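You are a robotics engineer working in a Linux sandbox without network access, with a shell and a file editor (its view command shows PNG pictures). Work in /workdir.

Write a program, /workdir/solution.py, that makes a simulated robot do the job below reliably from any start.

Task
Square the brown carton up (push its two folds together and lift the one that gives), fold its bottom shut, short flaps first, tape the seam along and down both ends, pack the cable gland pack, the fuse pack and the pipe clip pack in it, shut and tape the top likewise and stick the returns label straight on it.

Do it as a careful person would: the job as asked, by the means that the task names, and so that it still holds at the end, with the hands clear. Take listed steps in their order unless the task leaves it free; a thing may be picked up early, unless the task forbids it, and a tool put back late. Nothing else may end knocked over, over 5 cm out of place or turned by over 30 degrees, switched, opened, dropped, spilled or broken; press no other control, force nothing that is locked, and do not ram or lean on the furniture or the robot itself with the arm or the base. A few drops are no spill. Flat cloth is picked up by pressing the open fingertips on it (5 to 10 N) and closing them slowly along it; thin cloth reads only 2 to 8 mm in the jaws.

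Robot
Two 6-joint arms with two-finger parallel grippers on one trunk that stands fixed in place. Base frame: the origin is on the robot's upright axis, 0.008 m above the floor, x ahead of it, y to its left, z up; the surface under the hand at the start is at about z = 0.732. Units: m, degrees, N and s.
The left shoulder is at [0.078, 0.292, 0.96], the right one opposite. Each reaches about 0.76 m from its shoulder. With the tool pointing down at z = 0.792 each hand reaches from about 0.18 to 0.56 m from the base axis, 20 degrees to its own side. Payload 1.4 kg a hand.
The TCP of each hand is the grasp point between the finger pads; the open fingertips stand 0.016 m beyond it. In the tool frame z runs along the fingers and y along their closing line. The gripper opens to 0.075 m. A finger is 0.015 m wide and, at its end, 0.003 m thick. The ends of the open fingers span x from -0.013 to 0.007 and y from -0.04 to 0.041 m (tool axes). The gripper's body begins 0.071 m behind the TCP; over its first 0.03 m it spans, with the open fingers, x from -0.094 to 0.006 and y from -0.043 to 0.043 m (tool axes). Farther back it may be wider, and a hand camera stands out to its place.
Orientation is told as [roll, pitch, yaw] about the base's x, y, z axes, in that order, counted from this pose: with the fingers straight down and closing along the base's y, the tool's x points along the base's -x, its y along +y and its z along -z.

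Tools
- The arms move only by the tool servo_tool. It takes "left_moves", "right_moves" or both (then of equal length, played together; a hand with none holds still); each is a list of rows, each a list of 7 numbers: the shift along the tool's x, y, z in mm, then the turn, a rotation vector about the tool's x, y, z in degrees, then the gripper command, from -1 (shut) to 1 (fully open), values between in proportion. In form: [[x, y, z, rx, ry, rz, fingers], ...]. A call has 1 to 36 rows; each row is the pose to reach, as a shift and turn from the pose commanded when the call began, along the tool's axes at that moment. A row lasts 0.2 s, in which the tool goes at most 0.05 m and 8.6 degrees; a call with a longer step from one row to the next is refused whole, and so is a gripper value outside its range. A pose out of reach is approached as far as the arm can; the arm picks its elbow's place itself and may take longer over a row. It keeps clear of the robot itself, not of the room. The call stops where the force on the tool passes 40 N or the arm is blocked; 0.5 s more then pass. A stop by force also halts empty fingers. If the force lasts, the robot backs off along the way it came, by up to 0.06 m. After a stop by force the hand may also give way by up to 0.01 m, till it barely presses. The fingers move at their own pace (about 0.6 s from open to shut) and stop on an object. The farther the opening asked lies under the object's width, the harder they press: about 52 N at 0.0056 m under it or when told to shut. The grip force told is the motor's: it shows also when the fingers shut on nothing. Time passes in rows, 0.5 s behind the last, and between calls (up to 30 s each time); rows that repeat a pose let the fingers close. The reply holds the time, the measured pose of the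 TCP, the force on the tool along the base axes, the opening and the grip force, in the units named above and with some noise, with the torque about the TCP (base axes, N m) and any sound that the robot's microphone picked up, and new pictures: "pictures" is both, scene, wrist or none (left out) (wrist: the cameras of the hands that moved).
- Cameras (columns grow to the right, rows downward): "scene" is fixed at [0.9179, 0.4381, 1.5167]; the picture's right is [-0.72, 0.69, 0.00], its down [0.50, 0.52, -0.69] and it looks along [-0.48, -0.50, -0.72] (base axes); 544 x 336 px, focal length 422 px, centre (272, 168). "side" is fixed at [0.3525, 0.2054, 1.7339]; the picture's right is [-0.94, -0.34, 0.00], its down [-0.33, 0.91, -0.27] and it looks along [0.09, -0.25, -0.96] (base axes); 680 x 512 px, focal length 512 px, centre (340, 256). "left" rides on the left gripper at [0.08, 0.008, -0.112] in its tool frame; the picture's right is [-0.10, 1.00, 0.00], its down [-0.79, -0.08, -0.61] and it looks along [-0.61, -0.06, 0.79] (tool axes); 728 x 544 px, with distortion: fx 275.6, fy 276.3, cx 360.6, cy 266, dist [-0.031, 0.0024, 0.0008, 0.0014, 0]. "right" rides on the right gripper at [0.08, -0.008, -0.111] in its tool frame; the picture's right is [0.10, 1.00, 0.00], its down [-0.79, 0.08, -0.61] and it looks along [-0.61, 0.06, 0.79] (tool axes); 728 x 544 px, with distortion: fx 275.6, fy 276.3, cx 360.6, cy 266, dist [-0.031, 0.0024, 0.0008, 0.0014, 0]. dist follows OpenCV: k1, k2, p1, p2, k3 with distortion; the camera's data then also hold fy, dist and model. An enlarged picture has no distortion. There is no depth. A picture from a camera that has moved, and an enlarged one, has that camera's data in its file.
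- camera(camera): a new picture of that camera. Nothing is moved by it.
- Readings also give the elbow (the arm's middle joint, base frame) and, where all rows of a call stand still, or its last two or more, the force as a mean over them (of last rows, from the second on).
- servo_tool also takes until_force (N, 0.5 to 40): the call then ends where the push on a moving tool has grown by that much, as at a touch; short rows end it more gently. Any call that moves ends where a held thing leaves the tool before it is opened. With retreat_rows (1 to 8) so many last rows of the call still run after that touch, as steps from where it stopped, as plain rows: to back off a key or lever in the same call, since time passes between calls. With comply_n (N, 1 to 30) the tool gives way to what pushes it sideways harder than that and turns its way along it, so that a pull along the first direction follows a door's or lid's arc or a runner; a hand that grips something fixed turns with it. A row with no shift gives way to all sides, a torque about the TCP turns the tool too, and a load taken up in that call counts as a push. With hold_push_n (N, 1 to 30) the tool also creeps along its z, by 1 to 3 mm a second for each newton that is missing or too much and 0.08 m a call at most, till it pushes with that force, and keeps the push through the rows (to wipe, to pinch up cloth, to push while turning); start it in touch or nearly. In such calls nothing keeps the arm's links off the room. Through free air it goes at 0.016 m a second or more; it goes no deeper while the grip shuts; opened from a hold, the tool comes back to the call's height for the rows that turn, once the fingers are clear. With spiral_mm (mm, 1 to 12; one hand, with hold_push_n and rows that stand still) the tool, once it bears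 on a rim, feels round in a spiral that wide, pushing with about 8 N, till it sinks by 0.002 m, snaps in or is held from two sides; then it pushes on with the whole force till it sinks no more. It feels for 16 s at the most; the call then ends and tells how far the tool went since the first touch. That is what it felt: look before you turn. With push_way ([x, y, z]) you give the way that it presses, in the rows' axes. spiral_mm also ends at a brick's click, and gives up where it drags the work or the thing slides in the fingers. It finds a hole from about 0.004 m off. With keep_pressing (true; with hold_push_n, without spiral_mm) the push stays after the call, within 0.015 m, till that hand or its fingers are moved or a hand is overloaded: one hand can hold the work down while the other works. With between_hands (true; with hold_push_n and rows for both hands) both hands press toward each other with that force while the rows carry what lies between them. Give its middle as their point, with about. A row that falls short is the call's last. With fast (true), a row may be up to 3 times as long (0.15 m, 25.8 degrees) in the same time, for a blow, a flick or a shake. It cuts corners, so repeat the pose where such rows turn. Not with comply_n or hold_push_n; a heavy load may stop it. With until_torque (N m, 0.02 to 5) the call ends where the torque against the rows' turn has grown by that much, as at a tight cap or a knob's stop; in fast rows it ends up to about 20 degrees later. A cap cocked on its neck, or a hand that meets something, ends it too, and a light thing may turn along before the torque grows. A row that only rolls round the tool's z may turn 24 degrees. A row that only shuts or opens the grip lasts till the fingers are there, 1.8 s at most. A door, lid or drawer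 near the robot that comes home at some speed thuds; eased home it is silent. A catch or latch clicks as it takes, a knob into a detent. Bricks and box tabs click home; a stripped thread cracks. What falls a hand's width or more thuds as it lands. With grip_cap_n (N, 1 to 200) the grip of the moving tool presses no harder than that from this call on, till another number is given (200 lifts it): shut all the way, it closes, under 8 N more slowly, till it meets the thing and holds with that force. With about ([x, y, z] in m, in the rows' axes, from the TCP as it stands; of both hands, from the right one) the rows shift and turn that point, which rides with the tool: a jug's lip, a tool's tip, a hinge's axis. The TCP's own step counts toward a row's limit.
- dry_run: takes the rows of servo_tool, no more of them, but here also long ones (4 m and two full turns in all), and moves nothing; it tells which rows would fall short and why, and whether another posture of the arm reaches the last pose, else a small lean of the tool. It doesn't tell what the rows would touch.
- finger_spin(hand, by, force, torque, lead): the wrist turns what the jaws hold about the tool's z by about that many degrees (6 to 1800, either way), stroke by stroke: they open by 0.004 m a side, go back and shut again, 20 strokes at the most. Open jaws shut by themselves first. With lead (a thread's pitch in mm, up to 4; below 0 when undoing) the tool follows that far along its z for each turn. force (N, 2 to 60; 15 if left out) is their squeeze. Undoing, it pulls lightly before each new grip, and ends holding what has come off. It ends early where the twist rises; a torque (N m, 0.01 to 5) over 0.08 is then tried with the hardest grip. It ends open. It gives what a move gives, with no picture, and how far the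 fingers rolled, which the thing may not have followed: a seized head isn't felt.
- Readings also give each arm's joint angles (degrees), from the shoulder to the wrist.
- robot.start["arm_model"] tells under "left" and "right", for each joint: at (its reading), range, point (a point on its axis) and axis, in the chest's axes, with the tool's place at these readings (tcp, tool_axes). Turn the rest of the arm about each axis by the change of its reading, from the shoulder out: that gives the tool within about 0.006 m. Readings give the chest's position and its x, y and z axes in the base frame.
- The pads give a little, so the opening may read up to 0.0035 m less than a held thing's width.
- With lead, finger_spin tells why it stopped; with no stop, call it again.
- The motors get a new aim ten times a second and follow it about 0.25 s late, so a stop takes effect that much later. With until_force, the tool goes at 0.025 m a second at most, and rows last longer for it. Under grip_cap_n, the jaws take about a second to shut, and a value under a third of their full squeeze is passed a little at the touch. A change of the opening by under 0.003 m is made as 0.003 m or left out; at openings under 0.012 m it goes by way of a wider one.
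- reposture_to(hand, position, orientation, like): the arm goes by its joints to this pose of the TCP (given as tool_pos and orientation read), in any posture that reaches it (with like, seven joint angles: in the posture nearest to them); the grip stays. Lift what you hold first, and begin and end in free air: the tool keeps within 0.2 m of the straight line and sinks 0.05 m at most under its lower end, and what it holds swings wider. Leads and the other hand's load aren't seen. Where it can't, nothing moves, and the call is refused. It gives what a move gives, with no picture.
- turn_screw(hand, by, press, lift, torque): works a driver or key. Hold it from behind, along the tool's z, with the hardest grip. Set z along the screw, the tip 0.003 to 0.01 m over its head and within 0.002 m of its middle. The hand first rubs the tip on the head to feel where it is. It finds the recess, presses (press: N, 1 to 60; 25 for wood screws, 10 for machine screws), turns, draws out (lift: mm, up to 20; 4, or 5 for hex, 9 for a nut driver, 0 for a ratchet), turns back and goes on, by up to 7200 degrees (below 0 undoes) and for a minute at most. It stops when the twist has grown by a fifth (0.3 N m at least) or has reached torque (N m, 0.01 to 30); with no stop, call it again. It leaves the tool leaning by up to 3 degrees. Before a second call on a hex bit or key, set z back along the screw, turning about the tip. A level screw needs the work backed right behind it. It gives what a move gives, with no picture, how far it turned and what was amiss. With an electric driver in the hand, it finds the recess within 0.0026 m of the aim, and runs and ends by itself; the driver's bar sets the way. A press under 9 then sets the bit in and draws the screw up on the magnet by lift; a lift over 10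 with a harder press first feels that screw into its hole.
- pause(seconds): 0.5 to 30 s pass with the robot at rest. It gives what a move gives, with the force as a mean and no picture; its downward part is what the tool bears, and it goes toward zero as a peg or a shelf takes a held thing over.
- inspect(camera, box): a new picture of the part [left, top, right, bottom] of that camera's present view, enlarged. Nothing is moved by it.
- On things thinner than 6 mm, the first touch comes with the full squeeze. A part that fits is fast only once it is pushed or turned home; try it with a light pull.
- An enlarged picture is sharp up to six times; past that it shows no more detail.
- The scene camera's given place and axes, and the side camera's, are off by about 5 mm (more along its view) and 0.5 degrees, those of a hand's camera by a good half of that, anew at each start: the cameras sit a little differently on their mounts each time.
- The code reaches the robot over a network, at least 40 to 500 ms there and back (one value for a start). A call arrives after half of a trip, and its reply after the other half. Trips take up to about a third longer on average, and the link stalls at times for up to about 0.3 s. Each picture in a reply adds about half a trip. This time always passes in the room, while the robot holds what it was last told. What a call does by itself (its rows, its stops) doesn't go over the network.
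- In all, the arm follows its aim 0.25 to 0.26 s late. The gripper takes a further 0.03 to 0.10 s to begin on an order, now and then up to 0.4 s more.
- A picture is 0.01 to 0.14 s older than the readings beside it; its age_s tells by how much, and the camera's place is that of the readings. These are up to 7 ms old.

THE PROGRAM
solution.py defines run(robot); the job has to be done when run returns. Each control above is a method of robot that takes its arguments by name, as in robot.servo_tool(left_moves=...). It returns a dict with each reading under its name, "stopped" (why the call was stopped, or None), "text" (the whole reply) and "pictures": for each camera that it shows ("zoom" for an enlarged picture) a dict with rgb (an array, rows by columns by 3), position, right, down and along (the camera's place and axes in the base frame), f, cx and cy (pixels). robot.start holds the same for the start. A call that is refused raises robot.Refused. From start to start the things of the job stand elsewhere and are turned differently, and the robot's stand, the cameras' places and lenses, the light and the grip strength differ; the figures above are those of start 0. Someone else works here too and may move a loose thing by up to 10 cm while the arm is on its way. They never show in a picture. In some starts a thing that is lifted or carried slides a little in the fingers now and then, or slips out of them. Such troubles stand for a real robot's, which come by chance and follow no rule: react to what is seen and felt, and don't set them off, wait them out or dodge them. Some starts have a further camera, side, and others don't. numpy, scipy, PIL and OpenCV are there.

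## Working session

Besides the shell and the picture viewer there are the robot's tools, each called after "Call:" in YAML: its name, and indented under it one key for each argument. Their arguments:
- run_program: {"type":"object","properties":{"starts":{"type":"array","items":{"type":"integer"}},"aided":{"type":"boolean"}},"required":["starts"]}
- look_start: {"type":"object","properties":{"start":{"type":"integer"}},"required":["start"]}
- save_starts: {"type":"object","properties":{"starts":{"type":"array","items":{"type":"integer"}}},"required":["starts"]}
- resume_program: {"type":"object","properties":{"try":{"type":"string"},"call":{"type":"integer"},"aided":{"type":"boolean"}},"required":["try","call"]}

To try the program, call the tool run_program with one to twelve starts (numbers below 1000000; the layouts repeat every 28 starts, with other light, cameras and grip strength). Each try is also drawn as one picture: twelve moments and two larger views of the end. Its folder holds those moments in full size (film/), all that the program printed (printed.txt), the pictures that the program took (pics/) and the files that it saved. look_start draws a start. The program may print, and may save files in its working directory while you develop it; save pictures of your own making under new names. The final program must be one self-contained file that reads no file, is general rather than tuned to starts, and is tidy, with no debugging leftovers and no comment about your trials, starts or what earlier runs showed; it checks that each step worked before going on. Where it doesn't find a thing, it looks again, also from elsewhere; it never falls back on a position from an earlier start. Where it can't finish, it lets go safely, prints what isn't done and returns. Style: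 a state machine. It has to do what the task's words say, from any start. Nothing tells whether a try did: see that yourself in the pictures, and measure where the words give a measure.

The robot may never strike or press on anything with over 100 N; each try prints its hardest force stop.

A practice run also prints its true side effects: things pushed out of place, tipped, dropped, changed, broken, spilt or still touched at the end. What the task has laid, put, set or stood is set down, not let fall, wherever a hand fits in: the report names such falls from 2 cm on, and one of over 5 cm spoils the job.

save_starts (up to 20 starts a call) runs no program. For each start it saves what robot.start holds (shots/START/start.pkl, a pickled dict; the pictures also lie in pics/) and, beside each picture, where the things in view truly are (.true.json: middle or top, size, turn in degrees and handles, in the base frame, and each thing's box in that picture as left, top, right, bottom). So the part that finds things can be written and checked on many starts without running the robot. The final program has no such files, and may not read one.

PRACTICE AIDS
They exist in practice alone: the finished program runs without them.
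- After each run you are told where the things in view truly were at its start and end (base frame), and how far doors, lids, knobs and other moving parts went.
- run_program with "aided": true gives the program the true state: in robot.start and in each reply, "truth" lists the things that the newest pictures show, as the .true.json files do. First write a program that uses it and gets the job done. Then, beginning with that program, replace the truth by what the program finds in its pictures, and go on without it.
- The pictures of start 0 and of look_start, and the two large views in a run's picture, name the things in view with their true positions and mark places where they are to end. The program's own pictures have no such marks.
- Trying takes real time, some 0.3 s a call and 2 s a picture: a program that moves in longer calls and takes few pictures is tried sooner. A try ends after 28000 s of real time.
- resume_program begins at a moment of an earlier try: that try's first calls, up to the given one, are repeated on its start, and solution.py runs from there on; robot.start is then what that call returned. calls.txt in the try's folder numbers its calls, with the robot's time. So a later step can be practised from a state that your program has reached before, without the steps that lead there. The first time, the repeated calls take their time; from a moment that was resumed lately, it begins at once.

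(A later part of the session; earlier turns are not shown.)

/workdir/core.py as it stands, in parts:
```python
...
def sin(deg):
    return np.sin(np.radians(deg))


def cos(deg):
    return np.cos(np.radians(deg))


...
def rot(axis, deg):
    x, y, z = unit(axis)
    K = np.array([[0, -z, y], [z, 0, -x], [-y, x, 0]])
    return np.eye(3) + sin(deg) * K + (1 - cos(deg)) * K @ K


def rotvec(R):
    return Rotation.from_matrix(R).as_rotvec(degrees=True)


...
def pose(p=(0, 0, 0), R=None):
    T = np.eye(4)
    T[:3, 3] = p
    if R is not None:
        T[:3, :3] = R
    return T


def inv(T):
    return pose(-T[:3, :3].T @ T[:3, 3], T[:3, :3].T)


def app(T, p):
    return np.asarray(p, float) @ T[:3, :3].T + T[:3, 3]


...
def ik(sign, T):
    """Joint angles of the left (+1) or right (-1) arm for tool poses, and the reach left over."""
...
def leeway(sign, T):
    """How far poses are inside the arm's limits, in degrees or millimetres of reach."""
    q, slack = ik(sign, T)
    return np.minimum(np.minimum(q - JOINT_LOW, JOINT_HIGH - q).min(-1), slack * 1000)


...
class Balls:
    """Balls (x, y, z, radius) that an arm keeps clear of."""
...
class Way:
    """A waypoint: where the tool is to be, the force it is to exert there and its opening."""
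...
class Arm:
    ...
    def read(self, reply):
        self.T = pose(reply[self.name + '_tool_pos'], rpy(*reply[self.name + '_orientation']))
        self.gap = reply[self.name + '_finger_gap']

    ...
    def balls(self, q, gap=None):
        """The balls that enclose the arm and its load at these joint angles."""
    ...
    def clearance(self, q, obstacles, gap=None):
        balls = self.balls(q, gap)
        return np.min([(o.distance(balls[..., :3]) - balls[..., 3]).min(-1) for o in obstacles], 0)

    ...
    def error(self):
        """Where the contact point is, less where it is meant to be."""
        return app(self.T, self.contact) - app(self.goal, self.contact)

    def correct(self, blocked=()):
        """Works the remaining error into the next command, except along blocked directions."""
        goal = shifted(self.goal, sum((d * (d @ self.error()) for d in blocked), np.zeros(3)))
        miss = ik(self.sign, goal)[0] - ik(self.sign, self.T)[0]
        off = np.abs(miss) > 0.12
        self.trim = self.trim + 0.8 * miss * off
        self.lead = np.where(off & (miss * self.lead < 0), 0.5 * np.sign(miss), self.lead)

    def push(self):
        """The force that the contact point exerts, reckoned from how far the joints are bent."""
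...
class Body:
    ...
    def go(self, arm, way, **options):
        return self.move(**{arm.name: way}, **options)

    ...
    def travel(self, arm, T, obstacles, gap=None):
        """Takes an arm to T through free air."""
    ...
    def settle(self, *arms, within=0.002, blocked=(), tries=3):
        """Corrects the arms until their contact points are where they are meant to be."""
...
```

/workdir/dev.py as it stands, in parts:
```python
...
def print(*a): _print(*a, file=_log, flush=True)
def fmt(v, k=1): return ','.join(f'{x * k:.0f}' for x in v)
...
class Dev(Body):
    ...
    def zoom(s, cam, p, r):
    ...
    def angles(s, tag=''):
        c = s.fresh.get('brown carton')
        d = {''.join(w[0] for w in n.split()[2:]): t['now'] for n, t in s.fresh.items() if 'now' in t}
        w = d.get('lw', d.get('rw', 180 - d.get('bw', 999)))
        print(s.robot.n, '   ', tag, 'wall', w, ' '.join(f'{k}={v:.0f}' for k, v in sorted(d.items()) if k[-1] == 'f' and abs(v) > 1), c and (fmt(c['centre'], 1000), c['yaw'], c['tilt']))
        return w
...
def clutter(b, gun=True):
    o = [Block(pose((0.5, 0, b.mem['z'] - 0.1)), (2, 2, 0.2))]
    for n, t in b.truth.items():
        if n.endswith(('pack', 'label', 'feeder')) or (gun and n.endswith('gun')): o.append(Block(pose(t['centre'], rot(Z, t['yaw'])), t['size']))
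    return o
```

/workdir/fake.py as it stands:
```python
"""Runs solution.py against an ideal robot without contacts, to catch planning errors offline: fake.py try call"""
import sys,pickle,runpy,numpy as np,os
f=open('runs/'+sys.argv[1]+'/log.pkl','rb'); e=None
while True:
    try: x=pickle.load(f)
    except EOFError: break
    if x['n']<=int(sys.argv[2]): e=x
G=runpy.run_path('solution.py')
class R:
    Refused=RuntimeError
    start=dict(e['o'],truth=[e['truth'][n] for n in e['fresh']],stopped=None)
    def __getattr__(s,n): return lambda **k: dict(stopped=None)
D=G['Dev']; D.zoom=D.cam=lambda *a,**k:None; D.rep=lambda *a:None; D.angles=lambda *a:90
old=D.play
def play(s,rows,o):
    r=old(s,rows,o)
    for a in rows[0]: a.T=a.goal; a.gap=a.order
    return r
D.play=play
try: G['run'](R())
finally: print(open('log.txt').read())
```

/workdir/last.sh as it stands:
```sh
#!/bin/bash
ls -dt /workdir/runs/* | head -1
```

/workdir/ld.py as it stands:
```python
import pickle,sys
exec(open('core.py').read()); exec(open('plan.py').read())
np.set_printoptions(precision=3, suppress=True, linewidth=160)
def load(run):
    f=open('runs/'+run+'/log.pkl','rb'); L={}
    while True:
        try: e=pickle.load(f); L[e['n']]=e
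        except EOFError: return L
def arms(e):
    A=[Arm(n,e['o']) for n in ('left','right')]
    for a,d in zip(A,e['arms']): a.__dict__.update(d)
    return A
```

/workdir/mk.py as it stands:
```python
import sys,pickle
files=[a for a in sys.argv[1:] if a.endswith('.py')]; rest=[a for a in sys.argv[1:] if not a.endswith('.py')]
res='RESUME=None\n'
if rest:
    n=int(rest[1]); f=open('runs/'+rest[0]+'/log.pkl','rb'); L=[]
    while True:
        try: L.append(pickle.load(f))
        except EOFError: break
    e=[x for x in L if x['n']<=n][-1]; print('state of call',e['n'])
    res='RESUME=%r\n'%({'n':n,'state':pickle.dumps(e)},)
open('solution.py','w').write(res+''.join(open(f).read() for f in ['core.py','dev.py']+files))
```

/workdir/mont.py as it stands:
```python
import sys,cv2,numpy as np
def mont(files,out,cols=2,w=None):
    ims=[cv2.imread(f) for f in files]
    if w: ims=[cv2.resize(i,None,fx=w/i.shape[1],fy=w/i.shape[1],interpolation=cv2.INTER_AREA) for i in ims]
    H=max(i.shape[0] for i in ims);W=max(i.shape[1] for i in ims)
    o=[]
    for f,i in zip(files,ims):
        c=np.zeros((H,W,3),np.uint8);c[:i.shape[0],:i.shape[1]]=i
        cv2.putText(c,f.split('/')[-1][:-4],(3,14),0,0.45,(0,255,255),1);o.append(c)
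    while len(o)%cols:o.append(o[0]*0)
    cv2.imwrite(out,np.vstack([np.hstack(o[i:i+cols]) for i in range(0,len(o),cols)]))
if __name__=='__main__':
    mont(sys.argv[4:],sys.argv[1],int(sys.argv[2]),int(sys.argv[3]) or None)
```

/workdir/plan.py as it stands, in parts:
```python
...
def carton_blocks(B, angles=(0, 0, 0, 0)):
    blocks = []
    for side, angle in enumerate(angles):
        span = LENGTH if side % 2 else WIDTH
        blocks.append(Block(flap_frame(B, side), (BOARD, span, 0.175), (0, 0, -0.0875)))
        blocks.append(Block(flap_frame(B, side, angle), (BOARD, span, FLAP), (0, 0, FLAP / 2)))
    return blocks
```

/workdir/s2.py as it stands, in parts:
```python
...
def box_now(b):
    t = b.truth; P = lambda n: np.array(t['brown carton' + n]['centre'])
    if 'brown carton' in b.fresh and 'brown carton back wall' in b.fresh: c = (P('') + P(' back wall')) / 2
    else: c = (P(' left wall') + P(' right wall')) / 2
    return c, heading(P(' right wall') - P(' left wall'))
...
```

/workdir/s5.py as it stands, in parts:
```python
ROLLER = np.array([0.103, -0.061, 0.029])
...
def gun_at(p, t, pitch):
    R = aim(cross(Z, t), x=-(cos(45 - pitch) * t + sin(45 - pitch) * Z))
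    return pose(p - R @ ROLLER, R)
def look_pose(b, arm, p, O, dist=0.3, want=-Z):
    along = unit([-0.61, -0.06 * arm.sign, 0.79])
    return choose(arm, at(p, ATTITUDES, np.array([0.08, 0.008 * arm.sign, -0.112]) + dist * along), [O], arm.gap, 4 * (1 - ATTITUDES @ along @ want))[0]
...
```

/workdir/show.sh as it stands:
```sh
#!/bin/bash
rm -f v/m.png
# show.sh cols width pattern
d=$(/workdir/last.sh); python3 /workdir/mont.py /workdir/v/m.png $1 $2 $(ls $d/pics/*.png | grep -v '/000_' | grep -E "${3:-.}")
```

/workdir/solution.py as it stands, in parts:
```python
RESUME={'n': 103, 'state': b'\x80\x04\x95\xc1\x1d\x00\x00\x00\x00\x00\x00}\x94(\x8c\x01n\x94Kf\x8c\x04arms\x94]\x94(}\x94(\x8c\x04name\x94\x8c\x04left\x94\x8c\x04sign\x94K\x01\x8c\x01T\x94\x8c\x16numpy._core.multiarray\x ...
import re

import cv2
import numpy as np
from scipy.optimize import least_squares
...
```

Call:
resume_program:
  try: "044_start22"
  call: 103
  aided: true

```text
start 22: the program ran to its end; ended at 383 s after 17 calls; force stops 0; side effects: pk carton back bottom is still touched; pk carton front bottom is still touched; pk gun is still touched; picture: runs/046_start22/film.png
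truly, at the start (base frame, m): brown carton middle [0.388, 0.018, 0.744], turned -83.0 degrees; cable gland pack middle [0.334, 0.222, 0.762], turned -67.0 degrees; brown carton inside top [0.344, 0.013, 0.821], turned -83.0 degrees; fuse pack middle [0.437, 0.199, 0.752], turned -172.0 degrees; pipe clip pack middle [0.287, 0.366, 0.761], turned -46.0 degrees; returns label middle [0.553, 0.252, 0.817], turned -97.0 degrees; brown carton front bottom flap middle [0.3, 0.008, 0.744], turned to 0.0 degrees (shut 90.0, open 0.0); brown carton left bottom flap middle [0.299, 0.043, 0.751], turned to 0.0 degrees (shut 90.0, open 0.0); brown carton back bottom flap middle [0.318, -0.141, 0.753], turned to 0.0 degrees (shut 90.0, open 0.0); brown carton right bottom flap middle [0.326, -0.176, 0.747], turned to -0.0 degrees (shut 90.0, open 0.0); brown carton left wall middle [0.384, 0.053, 0.751], turned to 2.0 degrees (shut 90.0, open 0.0); brown carton back wall middle [0.406, -0.13, 0.753], turned to 178.0 degrees (shut 90.0, open 0.0); brown carton right wall middle [0.411, -0.166, 0.747], turned to 2.0 degrees (shut 90.0, open 0.0); brown carton front top flap middle [0.476, 0.029, 0.744], turned to 0.0 degrees (shut 90.0, open 0.0); brown carton left top flap middle [0.468, 0.064, 0.751], turned to 0.0 degrees (shut 90.0, open 0.0); brown carton back top flap middle [0.494, -0.12, 0.753], turned to 0.0 degrees (shut 90.0, open 0.0)
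truly, at the end (base frame, m): brown carton middle [0.319, -0.118, 0.869], turned -70.0 degrees; cable gland pack middle [0.334, 0.222, 0.762], turned -67.0 degrees; brown carton inside top [0.391, -0.092, 0.913], turned -70.0 degrees; fuse pack middle [0.437, 0.199, 0.752], turned -172.0 degrees; pipe clip pack middle [0.287, 0.366, 0.761], turned -46.0 degrees; returns label middle [0.553, 0.252, 0.817], turned -97.0 degrees; brown carton left bottom flap middle [0.365, -0.026, 0.916], turned to 90.0 degrees (shut 90.0, open 0.0); blue tape gun middle [0.486, -0.421, 0.838], turned 61.0 degrees; brown carton back bottom flap middle [0.429, -0.084, 0.919], turned to 90.3 degrees (shut 90.0, open 0.0); brown carton left wall middle [0.353, 0.01, 0.869], turned to 87.4 degrees (shut 90.0, open 0.0); brown carton front bottom flap middle [0.354, -0.105, 0.92], turned to 89.2 degrees (shut 90.0, open 0.0); brown carton back wall middle [0.465, -0.071, 0.869], turned to 92.6 degrees (shut 90.0, open 0.0); brown carton right bottom flap middle [0.419, -0.163, 0.916], turned to 90.0 degrees (shut 90.0, open 0.0); brown carton left top flap middle [0.353, 0.01, 0.784], turned to -0.0 degrees (shut 90.0, open 0.0); brown carton back top flap middle [0.465, -0.071, 0.78], turned to 0.6 degrees (shut 90.0, open 0.0); brown carton right wall middle [0.431, -0.2, 0.869], turned to 87.4 degrees (shut 90.0, open 0.0)
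truly, parts that move: brown carton front bottom flap turns from 90 (shut) to 0 (open) degrees: 0 at the start, 0 to 90.3 on the way, 89.2 at the end; brown carton left bottom flap turns from 90 (shut) to 0 (open) degrees: 0 at the start, 0 to 90 on the way, 90 at the end; brown carton back bottom flap turns from 90 (shut) to 0 (open) degrees: 0 at the start, 0 to 90.3 on the way, 90.3 at the end; brown carton right bottom flap turns from 90 (shut) to 0 (open) degrees: -0 at the start, -0 to 90.1 on the way, 90 at the end; brown carton left wall turns from 90 (shut) to 0 (open) degrees: 2 at the start, 2 to 87.4 on the way, 87.4 at the end; brown carton back wall turns from 90 (shut) to 0 (open) degrees: 178 at the start, 92.6 to 178 on the way, 92.6 at the end; brown carton right wall turns from 90 (shut) to 0 (open) degrees: 2 at the start, 2 to 87.4 on the way, 87.4 at the end; brown carton front top flap turns from 90 (shut) to 0 (open) degrees: 0 at the start, 0 to 3 on the way, 1.3 at the end
```

```bash
cd /workdir && cat $(./last.sh)/log.txt | cut -c1-250; ./show.sh 2 600
```

```text
rel 53.604721994470964 [ 0.66  -0.463  0.742]
choose right free 19 room 0.92 z [ 0.61  0.36 -0.71] x [-0.61 -0.36 -0.71]
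109 gun r p 615,-521,755 e 7,-3,5 r -1,-2,1 F 1,0,-3 g 22
choose right free 27 room 2.74 z [ 0.13 -0.63 -0.77] x [-0.05 -0.78  0.63]
     {'name': 'blue tape gun', 'centre': [0.486, -0.424, 0.771], 'size': [0.307, 0.125, 0.058], 'yaw': 62.0, 'tilt': 0, 'foot_top_z': [0.742, 0.8], 'handles': [[0.457, -0.515, 0.771]]}
(np.float64(0.005163258100396446), np.float64(0.39527800552975395))
choose right free 29 room 1.13 z [ 0.16  0.3  -0.94] x [0.44 0.83 0.34]
118 gun r p 484,-470,748 e 3,-2,1 r -0,-1,-0 F -0,0,-1 g 22
     {'name': 'blue tape gun', 'centre': [0.486, -0.421, 0.838], 'size': [0.307, 0.125, 0.058], 'yaw': 61.0, 'tilt': 2, 'foot_top_z': [0.807, 0.87], 'handles': [[0.456, -0.512, 0.837]]}
120      wall 87.4 bbf=90 fbf=89 lbf=90 rbf=90 ('319,-118,869', -70.0, 90)
```

View /workdir/v/m.png

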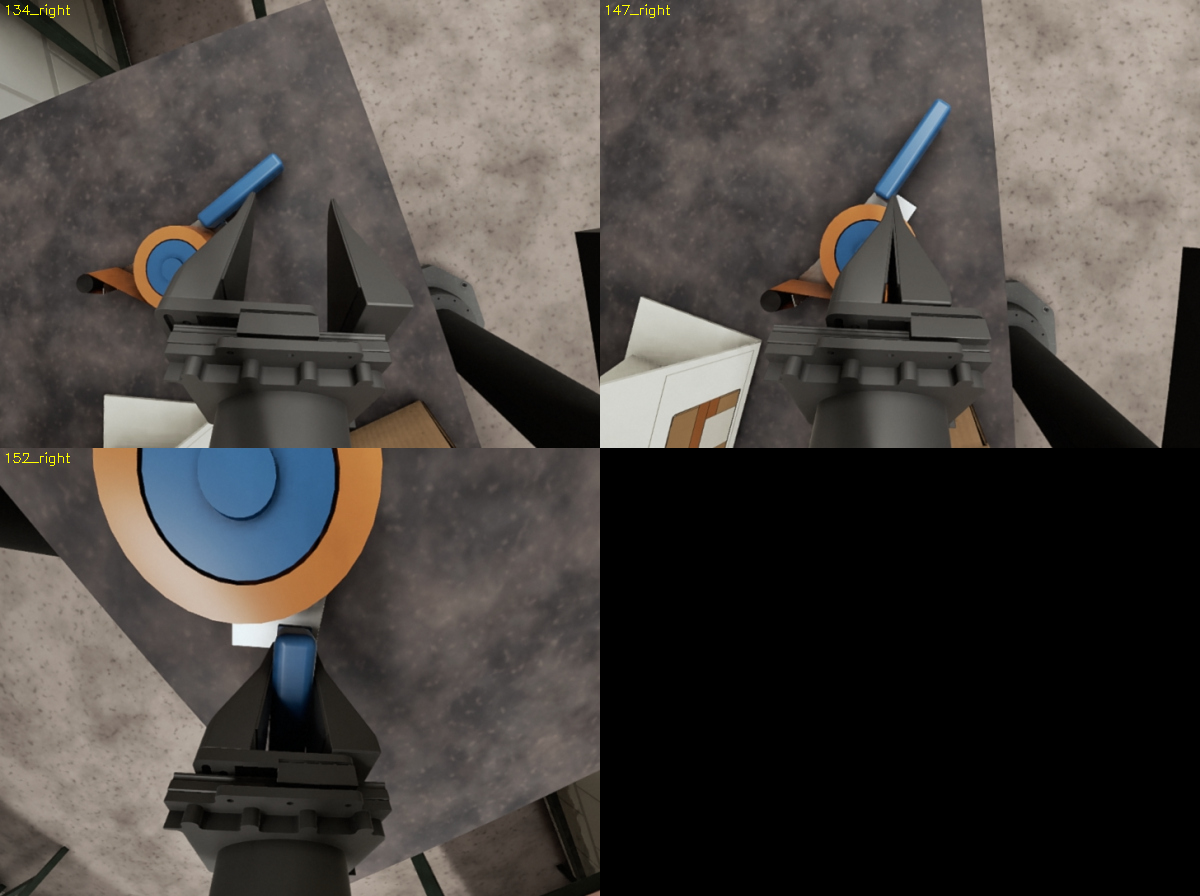

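```bash
cd /workdir
cat > e9.py <<'E'
def run(robot):
    b = Dev(robot); L, R = b.arms; H = b.mem['H']
    c, yaw = box_now(b); B = b.mem['B'] = pose(c, rot(Z, yaw)); t = -B[:3, 0]
    O = clutter(b, False) + carton_blocks(B, (90,) * 4)
    known = set(b.truth)
    def W(x, z, pitch, f=(0, 0)): return Way(gun_at(app(B, [x, 0, z]), t, pitch) @ H, f[0] * B[:3, 0] + f[1] * Z)
    def say(tag):
        p = app(inv(B), app(R.T, R.contact)); print(b.robot.n, tag, fmt(p, 1000), 'F', fmt(B[:3, :3].T @ R.push()), 'r', fmt(B[:3, :3].T @ rotvec(R.T[:3, :3] @ R.goal[:3, :3].T)), 'clear %.3f' % R.clearance(ik(-1, R.T)[0], [Balls(L.balls(ik(1, L.T)[0]))]), 'free %.0f' % leeway(-1, R.T))
        for n in b.fresh:
            if n not in known: print(b.fresh[n])
    def shot(): b.zoom('scene', app(B, [0.1, 0, 0.04]), 0.12); say('shot'); b.angles()
    p = -15; r = 0.0115
    b.travel(R, W(0.16, 0.01, p).T, O); b.settle(R); say('pre')
    b.go(R, W(0.114 + r, 0.005, p), speed=0.05); b.settle(R, blocked=[t]); say('touch')
    b.go(R, W(0.114 + r, 0.005, p, (-6, 0)), speed=0.05, rest=5); shot()
    b.go(R, W(0.114 + r, 0.03, p, (-6, 1)), speed=0.03); say('up')
    b.go(R, W(0.114 + r, 0.052, p, (-6, 1)), speed=0.03); shot()
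    b.go(R, [W(0.114 + r * cos(a), 0.054 + r * sin(a), p, (-5 * cos(a), -5 * sin(a))) for a in (30, 60, 90)], speed=0.03); say('corner')
    b.go(R, W(0.09, 0.054 + r, 0, (-2, -6)), speed=0.03); say('top')
    b.go(R, W(0.06, 0.054 + r, 0, (-2, -6)), speed=0.03); shot()
    print(b.o['text'][-600:])
E
python3 mk.py plan.py s2.py s4.py s5.py e9.py 046_start22 120 && python3 fake.py 046_start22 120
```

```text
state of call 119
121 pre 160,-0,10 F -0,-1,1 r 0,0,0 clear 0.094 free 43
122 touch 125,-0,5 F -0,0,-0 r 0,0,0 clear 0.066 free 43
123 shot 125,-0,5 F -6,0,-0 r 0,0,0 clear 0.066 free 43
124 up 125,-0,30 F -7,-2,3 r 0,0,0 clear 0.079 free 48
125 shot 125,-0,52 F -7,-2,3 r 0,0,0 clear 0.090 free 53
126 corner 114,-0,66 F -0,-1,-4 r 0,0,0 clear 0.087 free 57
127 top 90,-0,66 F -2,-0,-5 r 0,0,0 clear 0.016 free 43
128 shot 60,-0,66 F -2,-1,-6 r 0,0,0 clear 0.004 free 38
03
left_grasp_force: 0.1
left_joint angles: [38.2, 16.1, 0.0, 104.9, 18.8, 67.7, -24.4]
left_elbow: [0.133, 0.242, 1.2141]
right_tool_pos: [0.4775, -0.4717, 0.8311]
right_orientation: [-0.5, 20.5, -118.6]
right_ft_force: [-0.9, -1.3, -6.8]
right_torque: [-0.29, 0.01, -0.02]
right_finger_gap: 0.0218
right_grasp_force: 50.4
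right_joint angles: [-35.0, 49.2, 0.0, 74.7, 58.9, 69.7, 83.1]
right_elbow: [0.2399, -0.4261, 1.132]
right joints allow a turn about the tool's z of: [30.0, -210.0]
chest position: [-0.0002, -0.0002, 0.96]
chest axes: [[1.0, 0.0, 0.0002], [0.0, 1.0, 0.0], [-0.0002, 0.0, 1.0]]
```

```bash
cd /workdir && sed -i "s/0.054 + r, 0, (-2/0.054 + r, p, (-2/; /o\['text'\]/d" e9.py && python3 mk.py plan.py s2.py s4.py s5.py e9.py 046_start22 120 && python3 fake.py 046_start22 120 | tail -2
```

```text
state of call 119
128 shot 60,-0,66 F -2,-1,-5 r 0,0,0 clear 0.047 free 53
```

Call:
resume_program:
  try: "046_start22"
  call: 120
  aided: true

```text
start 22: the program ran to its end; ended at 404 s after 13 calls; force stops 0; side effects: pk carton back bottom is still touched; pk carton front bottom is still touched; pk gun is still touched; picture: runs/047_start22/film.png
truly, at the start (base frame, m): brown carton middle [0.388, 0.018, 0.744], turned -83.0 degrees; cable gland pack middle [0.334, 0.222, 0.762], turned -67.0 degrees; brown carton inside top [0.344, 0.013, 0.821], turned -83.0 degrees; fuse pack middle [0.437, 0.199, 0.752], turned -172.0 degrees; pipe clip pack middle [0.287, 0.366, 0.761], turned -46.0 degrees; returns label middle [0.553, 0.252, 0.817], turned -97.0 degrees; brown carton front bottom flap middle [0.3, 0.008, 0.744], turned to 0.0 degrees (shut 90.0, open 0.0); brown carton left bottom flap middle [0.299, 0.043, 0.751], turned to 0.0 degrees (shut 90.0, open 0.0); brown carton back bottom flap middle [0.318, -0.141, 0.753], turned to 0.0 degrees (shut 90.0, open 0.0); brown carton right bottom flap middle [0.326, -0.176, 0.747], turned to -0.0 degrees (shut 90.0, open 0.0); brown carton left wall middle [0.384, 0.053, 0.751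], turned to 2.0 degrees (shut 90.0, open 0.0); brown carton back wall middle [0.406, -0.13, 0.753], turned to 178.0 degrees (shut 90.0, open 0.0); brown carton right wall middle [0.411, -0.166, 0.747], turned to 2.0 degrees (shut 90.0, open 0.0); brown carton front top flap middle [0.476, 0.029, 0.744], turned to 0.0 degrees (shut 90.0, open 0.0); brown carton left top flap middle [0.468, 0.064, 0.751], turned to 0.0 degrees (shut 90.0, open 0.0); brown carton back top flap middle [0.494, -0.12, 0.753], turned to 0.0 degrees (shut 90.0, open 0.0)
truly, at the end (base frame, m): brown carton middle [0.311, -0.112, 0.869], turned -73.0 degrees; cable gland pack middle [0.334, 0.222, 0.762], turned -67.0 degrees; brown carton inside top [0.385, -0.089, 0.913], turned -73.0 degrees; fuse pack middle [0.437, 0.199, 0.752], turned -172.0 degrees; pipe clip pack middle [0.287, 0.366, 0.761], turned -46.0 degrees; returns label middle [0.553, 0.252, 0.817], turned -97.0 degrees; brown carton left bottom flap middle [0.362, -0.023, 0.915], turned to 90.0 degrees (shut 90.0, open 0.0); blue tape gun middle [0.397, -0.169, 1.053], turned -85.0 degrees; brown carton back bottom flap middle [0.423, -0.084, 0.919], turned to 90.3 degrees (shut 90.0, open 0.0); brown carton left wall middle [0.352, 0.014, 0.869], turned to 87.4 degrees (shut 90.0, open 0.0); brown carton front bottom flap middle [0.348, -0.101, 0.92], turned to 89.0 degrees (shut 90.0, open 0.0); brown carton back wall middle [0.46, -0.073, 0.869], turned to 92.6 degrees (shut 90.0, open 0.0); brown carton right bottom flap middle [0.409, -0.162, 0.916], turned to 90.0 degrees (shut 90.0, open 0.0); brown carton left top flap middle [0.352, 0.014, 0.784], turned to -0.0 degrees (shut 90.0, open 0.0); brown carton back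 top flap middle [0.459, -0.073, 0.78], turned to 0.6 degrees (shut 90.0, open 0.0); brown carton right wall middle [0.419, -0.199, 0.869], turned to 87.4 degrees (shut 90.0, open 0.0)
truly, parts that move: brown carton front bottom flap turns from 90 (shut) to 0 (open) degrees: 0 at the start, 0 to 90.3 on the way, 89 at the end; brown carton left bottom flap turns from 90 (shut) to 0 (open) degrees: 0 at the start, 0 to 90 on the way, 90 at the end; brown carton back bottom flap turns from 90 (shut) to 0 (open) degrees: 0 at the start, 0 to 90.3 on the way, 90.3 at the end; brown carton right bottom flap turns from 90 (shut) to 0 (open) degrees: -0 at the start, -0 to 90.1 on the way, 90 at the end; brown carton left wall turns from 90 (shut) to 0 (open) degrees: 2 at the start, 2 to 87.4 on the way, 87.4 at the end; brown carton back wall turns from 90 (shut) to 0 (open) degrees: 178 at the start, 92.6 to 178 on the way, 92.6 at the end; brown carton right wall turns from 90 (shut) to 0 (open) degrees: 2 at the start, 2 to 87.4 on the way, 87.4 at the end; brown carton front top flap turns from 90 (shut) to 0 (open) degrees: 0 at the start, 0 to 3 on the way, 1.1 at the end
```

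```bash
cd /workdir && cat $(./last.sh)/log.txt | cut -c1-250; ./show.sh 3 450 zoom
```

```text
121 pre 159,0,10 F -0,-1,2 r 0,0,-0 clear 0.095 free 42
123 touch 130,-0,5 F -1,-1,0 r 0,-0,-0 clear 0.068 free 43
126 shot 122,5,9 F -6,-1,0 r 1,2,-0 clear 0.071 free 43
126      wall 87.4 bbf=90 fbf=89 ftf=1 lbf=90 rbf=90 ('319,-118,869', -70.0, 90)
SOUND 127 heard: rip
127 up 111,14,40 F -5,-1,1 r 3,3,1 clear 0.084 free 49
129 shot 100,20,68 F -4,-1,0 r 4,4,2 clear 0.097 free 54
129      wall 87.4 bbf=90 fbf=89 ftf=1 lbf=90 rbf=90 ('319,-118,869', -70.0, 90)
SOUND 130 heard: rip
130 corner 113,-17,49 F -0,0,-2 r -4,1,-0 clear 0.083 free 57
131 top 107,-29,40 F -5,-2,0 r -6,-2,-2 clear 0.063 free 57
133 shot 100,-40,42 F -7,-2,1 r -8,-6,-3 clear 0.044 free 51
133      wall 87.4 bbf=90 fbf=89 lbf=90 rbf=90 ('311,-112,869', -73.0, 90)
```

View /workdir/v/m.png

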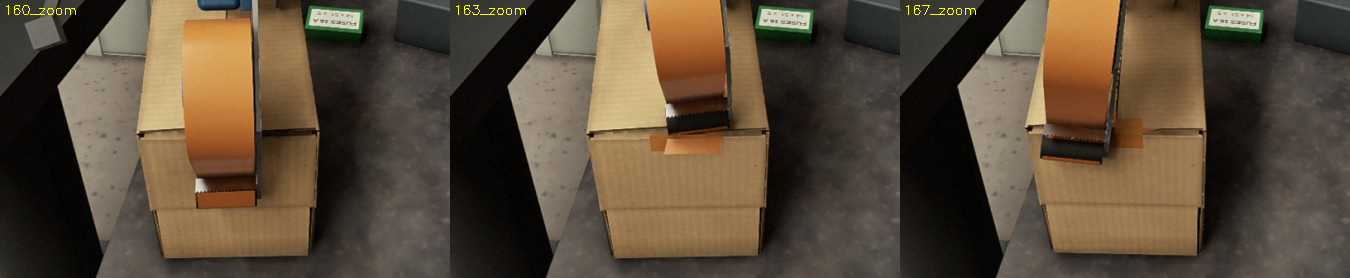

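```bash
cd /workdir && python3 - <<'E'
exec(open('ld.py').read())
L=load('047_start22')
for n,e in L.items():
    o=e['o']; g=e['truth']['blue tape gun']; A=arms(e); G=A[1].T@inv(e['mem']['H']); B=e['mem']['B']
    print(n,o['right_finger_gap'],o['right_grasp_force'],o['right_ft_force'],'blue tape gun' in e['fresh'],(1000*B[:3,:3].T@(g['centre']-app(G,[-0.038,-0.003,0.029]))).round(),(1000*B[:3,:3].T@(g['handles'][0]-app(G,[-0.132,-0.02,0.029]))).round(),g['yaw'],g['tilt'],g['size'],g['foot_top_z'],ik(-1,A[1].T)[0].round())
from PIL import Image
import glob
print([Image.open(f).size for f in sorted(glob.glob('runs/047_start22/pics/*zoom.png'))])
E
python3 mont.py v/m.png 2 700 runs/047_start22/pics/163_zoom.png runs/047_start22/pics/167_zoom.png; ls shots/22/pics
```

```text
121 0.0218 50.3 [2.7, 0.7, -3.0] True [ 2. -2. -8.] [ 1.  1. -9.] -72.0 88 [0.307, 0.125, 0.058] [0.857, 1.187] [ 26. -20. 133.  -5. 105. -26.]
122 0.0218 50.0 [-1.0, -3.1, -5.3] True [ 3. -2. -8.] [ 2.  0. -9.] -73.0 88 [0.307, 0.125, 0.058] [0.849, 1.178] [ 33. -18. 133.  -6. 113. -25.]
123 0.0218 49.8 [0.5, -0.1, -7.4] True [ 3. -1. -8.] [  2.   1. -10.] -72.0 88 [0.307, 0.125, 0.058] [0.852, 1.181] [ 33. -18. 132.  -6. 112. -25.]
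124 0.0218 50.4 [1.7, -6.2, -4.8] True [ 6. -3. -8.] [  5.  -0. -10.] -71.0 89 [0.307, 0.125, 0.058] [0.857, 1.186] [ 33. -18. 132.  -6. 112. -23.]
127 0.0218 50.0 [1.6, -4.5, -6.2] True [ 5. -3. -8.] [  4.   0. -10.] -67.0 91 [0.307, 0.125, 0.058] [0.887, 1.218] [ 33. -19. 126.  -1. 111. -22.]
128 0.0218 49.6 [1.5, -1.4, -2.5] True [ 5. -2. -9.] [  3.   0. -10.] -63.0 92 [0.307, 0.125, 0.058] [0.914, 1.247] [ 34. -20. 121.   4. 110. -22.]
130 0.0218 49.8 [-0.3, -0.2, -3.4] True [ 3. -2. -6.] [ 2.  0. -9.] -78.0 85 [0.307, 0.125, 0.058] [0.897, 1.229] [ 36. -17. 118.  12. 114. -22.]
131 0.0218 49.8 [0.6, -5.1, -3.5] True [ 7. -2. -5.] [ 4. -1. -8.] -83.0 82 [0.307, 0.125, 0.058] [0.889, 1.218] [ 40. -15. 118.  14. 120. -21.]
132 0.0218 50.8 [0.7, -8.2, -4.2] True [ 6. -3. -5.] [ 5. -1. -8.] -85.0 81 [0.307, 0.125, 0.058] [0.892, 1.215] [ 45. -12. 116.  16. 127. -20.]
[(544, 336), (544, 336), (544, 336)]
000_left.json
000_left.png
000_left.true.json
000_right.json
000_right.png
000_right.true.json
000_scene.json
000_scene.png
000_scene.true.json
000_side.json
000_side.png
000_side.true.json
```

View /workdir/v/m.png

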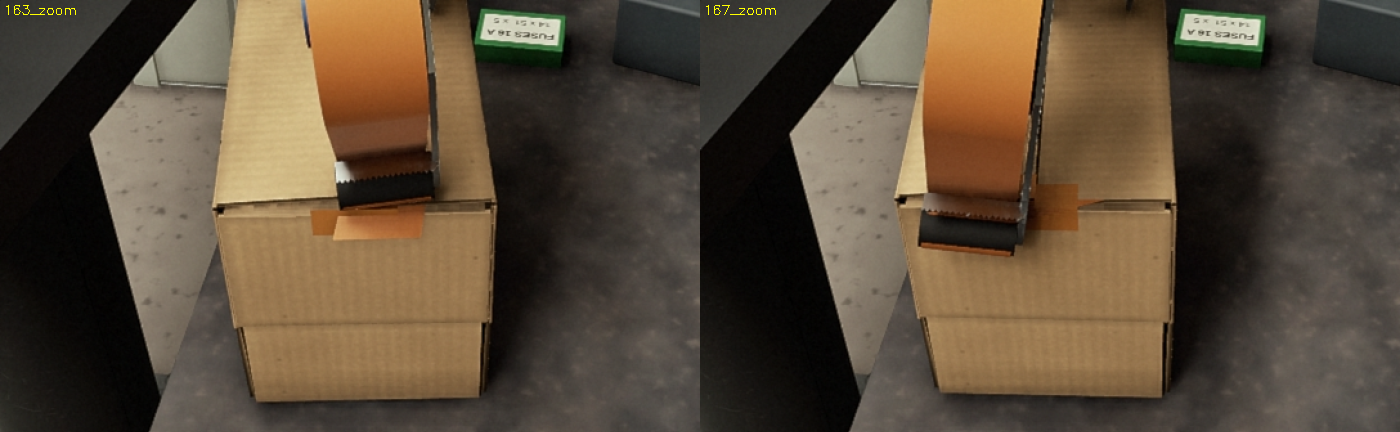

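```bash
cd /workdir && python3 mont.py v/m.png 2 700 runs/014_start15/pics/020_left.png runs/014_start15/pics/021_zoom.png
```

```text
(no output)
```

View /workdir/v/m.png

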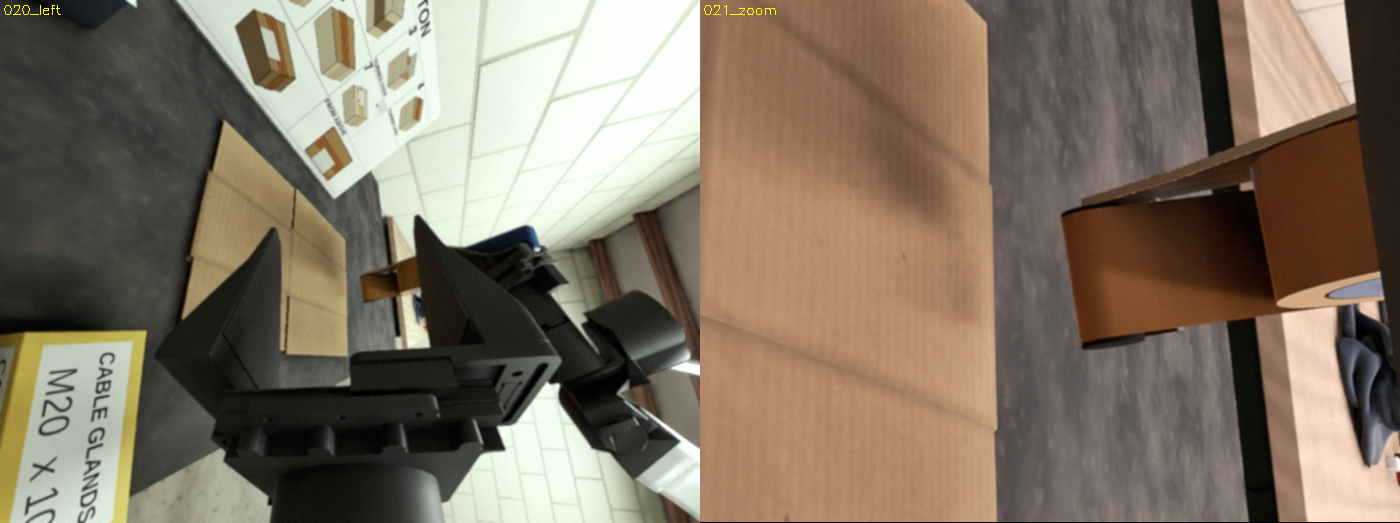

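```bash
cd /workdir && cat > viz.py <<'E'
import json
from PIL import Image
def pic(f):
    c=json.load(open(f[:-4]+'.json')); c={k:np.array(v) if isinstance(v,list) else v for k,v in c.items()}; c['rgb']=np.array(Image.open(f).convert('RGB')); return c
def proj(c,P):
    P=np.asarray(P,float); d=P-c['position']; z=d@c['along']; x,y=d@c['right']/z,d@c['down']/z
    k1,k2,p1,p2,k3=c.get('dist',np.zeros(5)); r=x*x+y*y; s=1+k1*r+k2*r*r
    return np.stack([c['cx']+c['f']*(x*s+2*p1*x*y+p2*(r+2*x*x)),c['cy']+c.get('fy',c['f'])*(y*s+p1*(r+2*y*y)+2*p2*x*y)],-1)
def rect(c,T,x0,x1,y0,y1,z,res=0.0005,grid=0.02,gamma=1):
    x,y=np.meshgrid(np.arange(x0,x1,res),np.arange(y1,y0,-res)); m=proj(c,app(T,np.stack([x,y,0*x+z],-1))).astype(np.float32)
    im=cv2.remap(c['rgb'],m[...,0],m[...,1],cv2.INTER_CUBIC); im=(255*(im/255)**gamma).astype(np.uint8)
    for gx in np.arange(-20,20)*grid:
        for gy in np.arange(-20,20)*grid: cv2.circle(im,(int((gx-x0)/res),int((y1-gy)/res)),3 if gx==gy==0 else 1,(0,255,0),-1)
    return im
def save(*rows): Image.fromarray(np.vstack([np.hstack(r) for r in rows])).save('v/m.png')
E
python3 - <<'E'
exec(open('ld.py').read()); exec(open('viz.py').read())
def G(c,y): R=rot(Z,y); return pose(np.array(c)+R@[0.038,0.003,-0.029],R)
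a=pic('runs/046_start22/pics/147_right.png'),G([0.486,-0.424,0.771],62)
b=pic('runs/046_start22/pics/134_right.png'),G([0.629,-0.485,0.771],31)
save(*[[rect(*k,-0.2,0.14,-0.1,0.08,z,gamma=0.6) for z in (0.003,0.055)] for k in (a,b)])
E
ls runs/01[0-3]*/pics | head -40
```

```text
runs/010_start22/pics:
000_left.json
000_left.png
000_right.json
000_right.png
000_scene.json
000_scene.png
000_side.json
000_side.png
009_left.json
009_left.png
010_right.json
010_right.png

runs/011_start22/pics:
000_left.json
000_left.png
000_right.json
000_right.png
000_scene.json
000_scene.png
000_side.json
000_side.png
013_right.json
013_right.png
014_left.json
014_left.png
015_zoom.json
015_zoom.png
021_right.json
021_right.png
022_left.json
022_left.png
023_zoom.json
023_zoom.png

runs/012_start22/pics:
041_scene.json
041_scene.png
042_left.json
```

View /workdir/v/m.png

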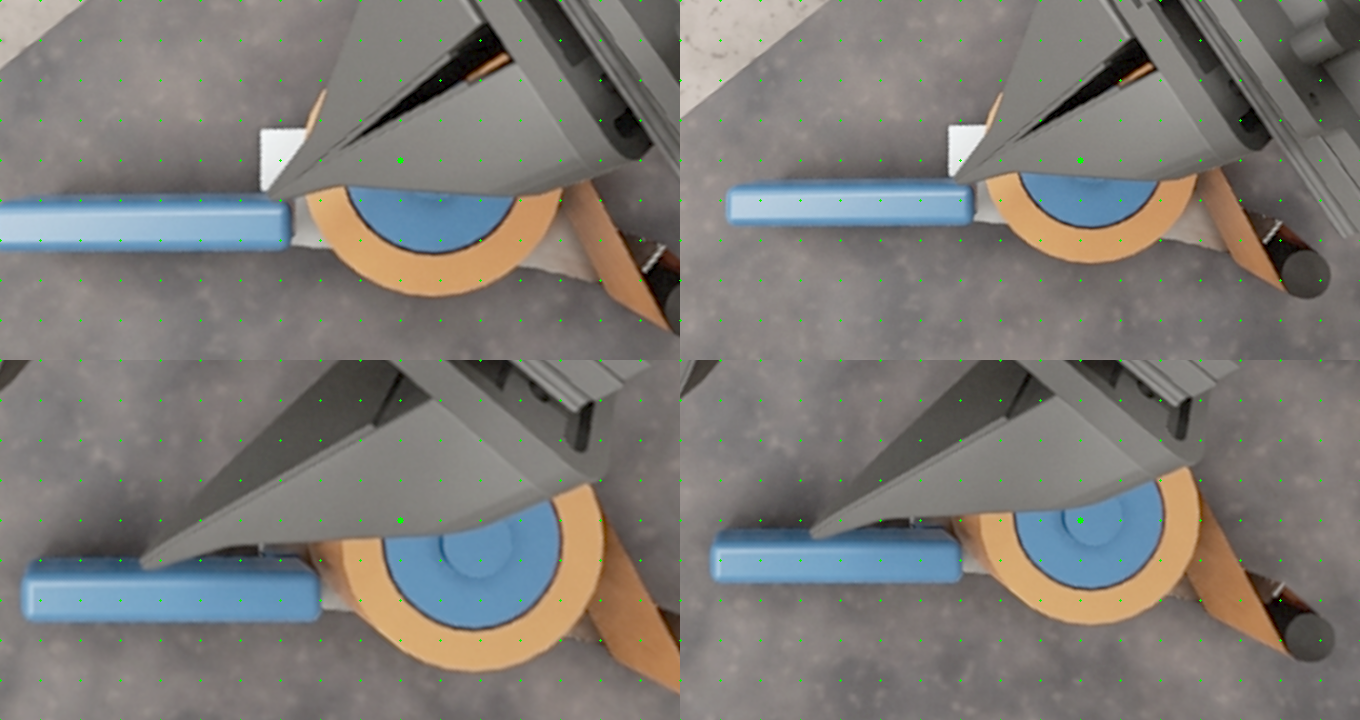

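```bash
cd /workdir
sed -i 's/^ROLLER = .*/ROLLER = np.array([0.105, -0.0555, 0.029])/' s5.py
cat > e9.py <<'E'
def run(robot):
    b = Dev(robot); L, R = b.arms; H = b.mem['H']; R.contact = app(inv(H), ROLLER)
    c, yaw = box_now(b); B = pose(c, rot(Z, yaw)); B = b.mem['B'] = B @ pose([-0.004, 0.002, 0.008]); t = -B[:3, 0]
    O = clutter(b, False) + carton_blocks(B, (90,) * 4)
    def W(x, z, pitch, f=(0, 0)): return Way(gun_at(app(B, [x, 0, z]), t, pitch) @ H, f[0] * B[:3, 0] + f[1] * Z)
    def say(tag):
        p = app(inv(B), app(R.T, R.contact)); print(b.robot.n, tag, fmt(p, 1000), 'e', fmt(B[:3, :3].T @ R.error(), 1000), 'F', (B[:3, :3].T @ R.push()).round(1), 'r', fmt(B[:3, :3].T @ rotvec(R.T[:3, :3] @ R.goal[:3, :3].T)))
    def shot(): b.zoom('scene', app(B, [0.1, 0, 0.03]), 0.08); b.angles()
    p = -35; r = 0.012; fn = 3
    b.travel(R, W(0.15, -0.005, p).T, O); b.settle(R); say('pre')
    b.go(R, W(0.114 + r, -0.005, p), speed=0.05); b.settle(R, blocked=[t]); say('touch')
    b.go(R, W(0.114 + r, -0.005, p, (-fn, 0)), speed=0.05, rest=3); say('press'); shot()
    for z in np.arange(0.003, 0.052, 0.008):
        R.correct([t]); b.go(R, W(0.114 + r, z, p, (-fn, 0)), speed=0.03); say('up')
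        if abs(z - 0.027) < 0.001: shot()
    shot()
    for a in (30, 60, 90):
        R.correct([-cos(a - 30) * t + sin(a - 30) * Z]); b.go(R, W(0.114 + r * cos(a), 0.054 + r * sin(a), p, (-fn * cos(a), -fn * sin(a))), speed=0.03); say('corner')
    for x in np.arange(0.106, 0.02, -0.01):
        R.correct([Z]); b.go(R, W(x, 0.054 + r, p, (0, -fn)), speed=0.03); say('top')
    shot()
E
python3 mk.py plan.py s2.py s4.py s5.py e9.py 046_start22 120 && python3 fake.py 046_start22 120 | grep -c .
```

```text
state of call 119
22
```

Call:
resume_program:
  try: "046_start22"
  call: 120
  aided: true

```text
start 22: the program ran to its end; ended at 417 s after 30 calls; force stops 0; side effects: pk carton back bottom is still touched; pk carton front bottom is still touched; pk gun is still touched; picture: runs/048_start22/film.png
truly, at the start (base frame, m): brown carton middle [0.388, 0.018, 0.744], turned -83.0 degrees; cable gland pack middle [0.334, 0.222, 0.762], turned -67.0 degrees; brown carton inside top [0.344, 0.013, 0.821], turned -83.0 degrees; fuse pack middle [0.437, 0.199, 0.752], turned -172.0 degrees; pipe clip pack middle [0.287, 0.366, 0.761], turned -46.0 degrees; returns label middle [0.553, 0.252, 0.817], turned -97.0 degrees; brown carton front bottom flap middle [0.3, 0.008, 0.744], turned to 0.0 degrees (shut 90.0, open 0.0); brown carton left bottom flap middle [0.299, 0.043, 0.751], turned to 0.0 degrees (shut 90.0, open 0.0); brown carton back bottom flap middle [0.318, -0.141, 0.753], turned to 0.0 degrees (shut 90.0, open 0.0); brown carton right bottom flap middle [0.326, -0.176, 0.747], turned to -0.0 degrees (shut 90.0, open 0.0); brown carton left wall middle [0.384, 0.053, 0.751], turned to 2.0 degrees (shut 90.0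, open 0.0); brown carton back wall middle [0.406, -0.13, 0.753], turned to 178.0 degrees (shut 90.0, open 0.0); brown carton right wall middle [0.411, -0.166, 0.747], turned to 2.0 degrees (shut 90.0, open 0.0); brown carton front top flap middle [0.476, 0.029, 0.744], turned to 0.0 degrees (shut 90.0, open 0.0); brown carton left top flap middle [0.468, 0.064, 0.751], turned to 0.0 degrees (shut 90.0, open 0.0); brown carton back top flap middle [0.494, -0.12, 0.753], turned to 0.0 degrees (shut 90.0, open 0.0)
truly, at the end (base frame, m): brown carton middle [0.319, -0.118, 0.869], turned -70.0 degrees; cable gland pack middle [0.334, 0.222, 0.762], turned -67.0 degrees; brown carton inside top [0.391, -0.091, 0.913], turned -70.0 degrees; fuse pack middle [0.437, 0.199, 0.752], turned -172.0 degrees; pipe clip pack middle [0.287, 0.366, 0.761], turned -46.0 degrees; returns label middle [0.553, 0.252, 0.817], turned -97.0 degrees; brown carton left bottom flap middle [0.365, -0.026, 0.915], turned to 90.0 degrees (shut 90.0, open 0.0); blue tape gun middle [0.41, -0.144, 1.082], turned -77.0 degrees; brown carton back bottom flap middle [0.429, -0.084, 0.919], turned to 90.3 degrees (shut 90.0, open 0.0); brown carton left wall middle [0.353, 0.01, 0.869], turned to 87.4 degrees (shut 90.0, open 0.0); brown carton front bottom flap middle [0.354, -0.105, 0.92], turned to 89.4 degrees (shut 90.0, open 0.0); brown carton back wall middle [0.465, -0.071, 0.869], turned to 92.6 degrees (shut 90.0, open 0.0); brown carton right bottom flap middle [0.419, -0.163, 0.916], turned to 90.0 degrees (shut 90.0, open 0.0); brown carton left top flap middle [0.353, 0.01, 0.784], turned to -0.0 degrees (shut 90.0, open 0.0); brown carton back top flap middle [0.465, -0.071, 0.78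], turned to 0.6 degrees (shut 90.0, open 0.0); brown carton right wall middle [0.431, -0.199, 0.869], turned to 87.4 degrees (shut 90.0, open 0.0)
truly, parts that move: brown carton front bottom flap turns from 90 (shut) to 0 (open) degrees: 0 at the start, 0 to 89.5 on the way, 89.4 at the end; brown carton left bottom flap turns from 90 (shut) to 0 (open) degrees: 0 at the start, 0 to 90 on the way, 90 at the end; brown carton back bottom flap turns from 90 (shut) to 0 (open) degrees: 0 at the start, 0 to 90.3 on the way, 90.3 at the end; brown carton right bottom flap turns from 90 (shut) to 0 (open) degrees: -0 at the start, -0 to 90 on the way, 90 at the end; brown carton left wall turns from 90 (shut) to 0 (open) degrees: 2 at the start, 2 to 87.4 on the way, 87.4 at the end; brown carton back wall turns from 90 (shut) to 0 (open) degrees: 178 at the start, 92.6 to 178 on the way, 92.6 at the end; brown carton right wall turns from 90 (shut) to 0 (open) degrees: 2 at the start, 2 to 87.4 on the way, 87.4 at the end; brown carton front top flap turns from 90 (shut) to 0 (open) degrees: 0 at the start, 0 to 0 on the way, 0 at the end
```

```bash
cd /workdir && cat $(./last.sh)/log.txt | cut -c1-250; ./show.sh 2 544 zoom
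```

```text
122 pre 150,-1,-6 e 0,-1,-1 F [ 0.  -0.7  0.4] r 0,-0,0
125 touch 127,0,-5 e 1,0,-0 F [-0.4 -2.1  2.2] r 0,-0,0
126 press 123,1,-5 e -3,1,0 F [-3.  -1.9  1.8] r 0,0,0
128      wall 87.4 bbf=90 fbf=89 lbf=90 rbf=90 ('319,-118,869', -70.0, 90)
129 up 123,-3,1 e -3,-3,-2 F [-2.9 -1.8  2.3] r -1,0,-0
130 up 123,-3,8 e -3,-3,-3 F [-2.9 -3.   4.1] r -0,0,-0
131 up 123,-0,20 e -3,-0,1 F [-2.9 -1.2  1.4] r -0,-0,0
132 up 124,-0,26 e -2,-0,-1 F [-3.  -2.   2.4] r -0,-0,0
133      wall 87.4 bbf=90 fbf=89 lbf=90 rbf=90 ('319,-118,869', -70.0, 90)
134 up 123,-1,36 e -3,-1,1 F [-2.9 -0.9  1.1] r -0,0,0
135 up 124,-0,42 e -2,-0,-1 F [-2.9 -1.2  1.4] r -0,0,0
136 up 122,2,52 e -4,2,1 F [-2.7 -2.1  2.5] r 0,0,-0
137      wall 87.4 bbf=90 fbf=89 lbf=90 rbf=90 ('319,-118,869', -70.0, 90)
SOUND 138 heard: rip
138 corner 117,-2,59 e -8,-2,-1 F [-1.9 -1.1 -0.3] r -0,1,0
139 corner 120,-8,54 e -0,-8,-11 F [-1.4 -0.8 -0.6] r -2,-0,-0
140 corner 120,-8,54 e 6,-8,-12 F [-0.8 -0.5 -0.2] r -2,-1,-1
141 top 119,-4,54 e 13,-4,-12 F [-1.6  0.3 -1.1] r -1,-2,-2
142 top 117,-4,55 e 21,-4,-11 F [-3.1 -0.  -0.7] r -0,-3,-2
143 top 114,-2,57 e 28,-2,-9 F [-4.7  0.5 -2.4] r -0,-4,-3
SOUND 144 heard: snap, rip
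144 top 35,6,64 e -41,6,-2 F [-0.6 -0.6 -2. ] r 1,5,4
145 top 50,1,63 e -16,1,-3 F [ 0.2 -0.8 -1.6] r 0,3,2
146 top 53,-1,63 e -3,-1,-3 F [ 0.1 -0.6 -1.7] r -0,0,0
147 top 50,-1,63 e 4,-1,-3 F [-0.2  0.2 -2.6] r -0,-0,-0
148 top 38,-0,63 e 2,-0,-3 F [-0.4 -0.  -2.4] r -0,-0,0
149 top 27,0,63 e 1,0,-3 F [-0.3 -0.1 -2.5] r -0,-0,-0
150      wall 87.4 bbf=90 fbf=89 lbf=90 rbf=90 ('319,-118,869', -70.0, 90)
```

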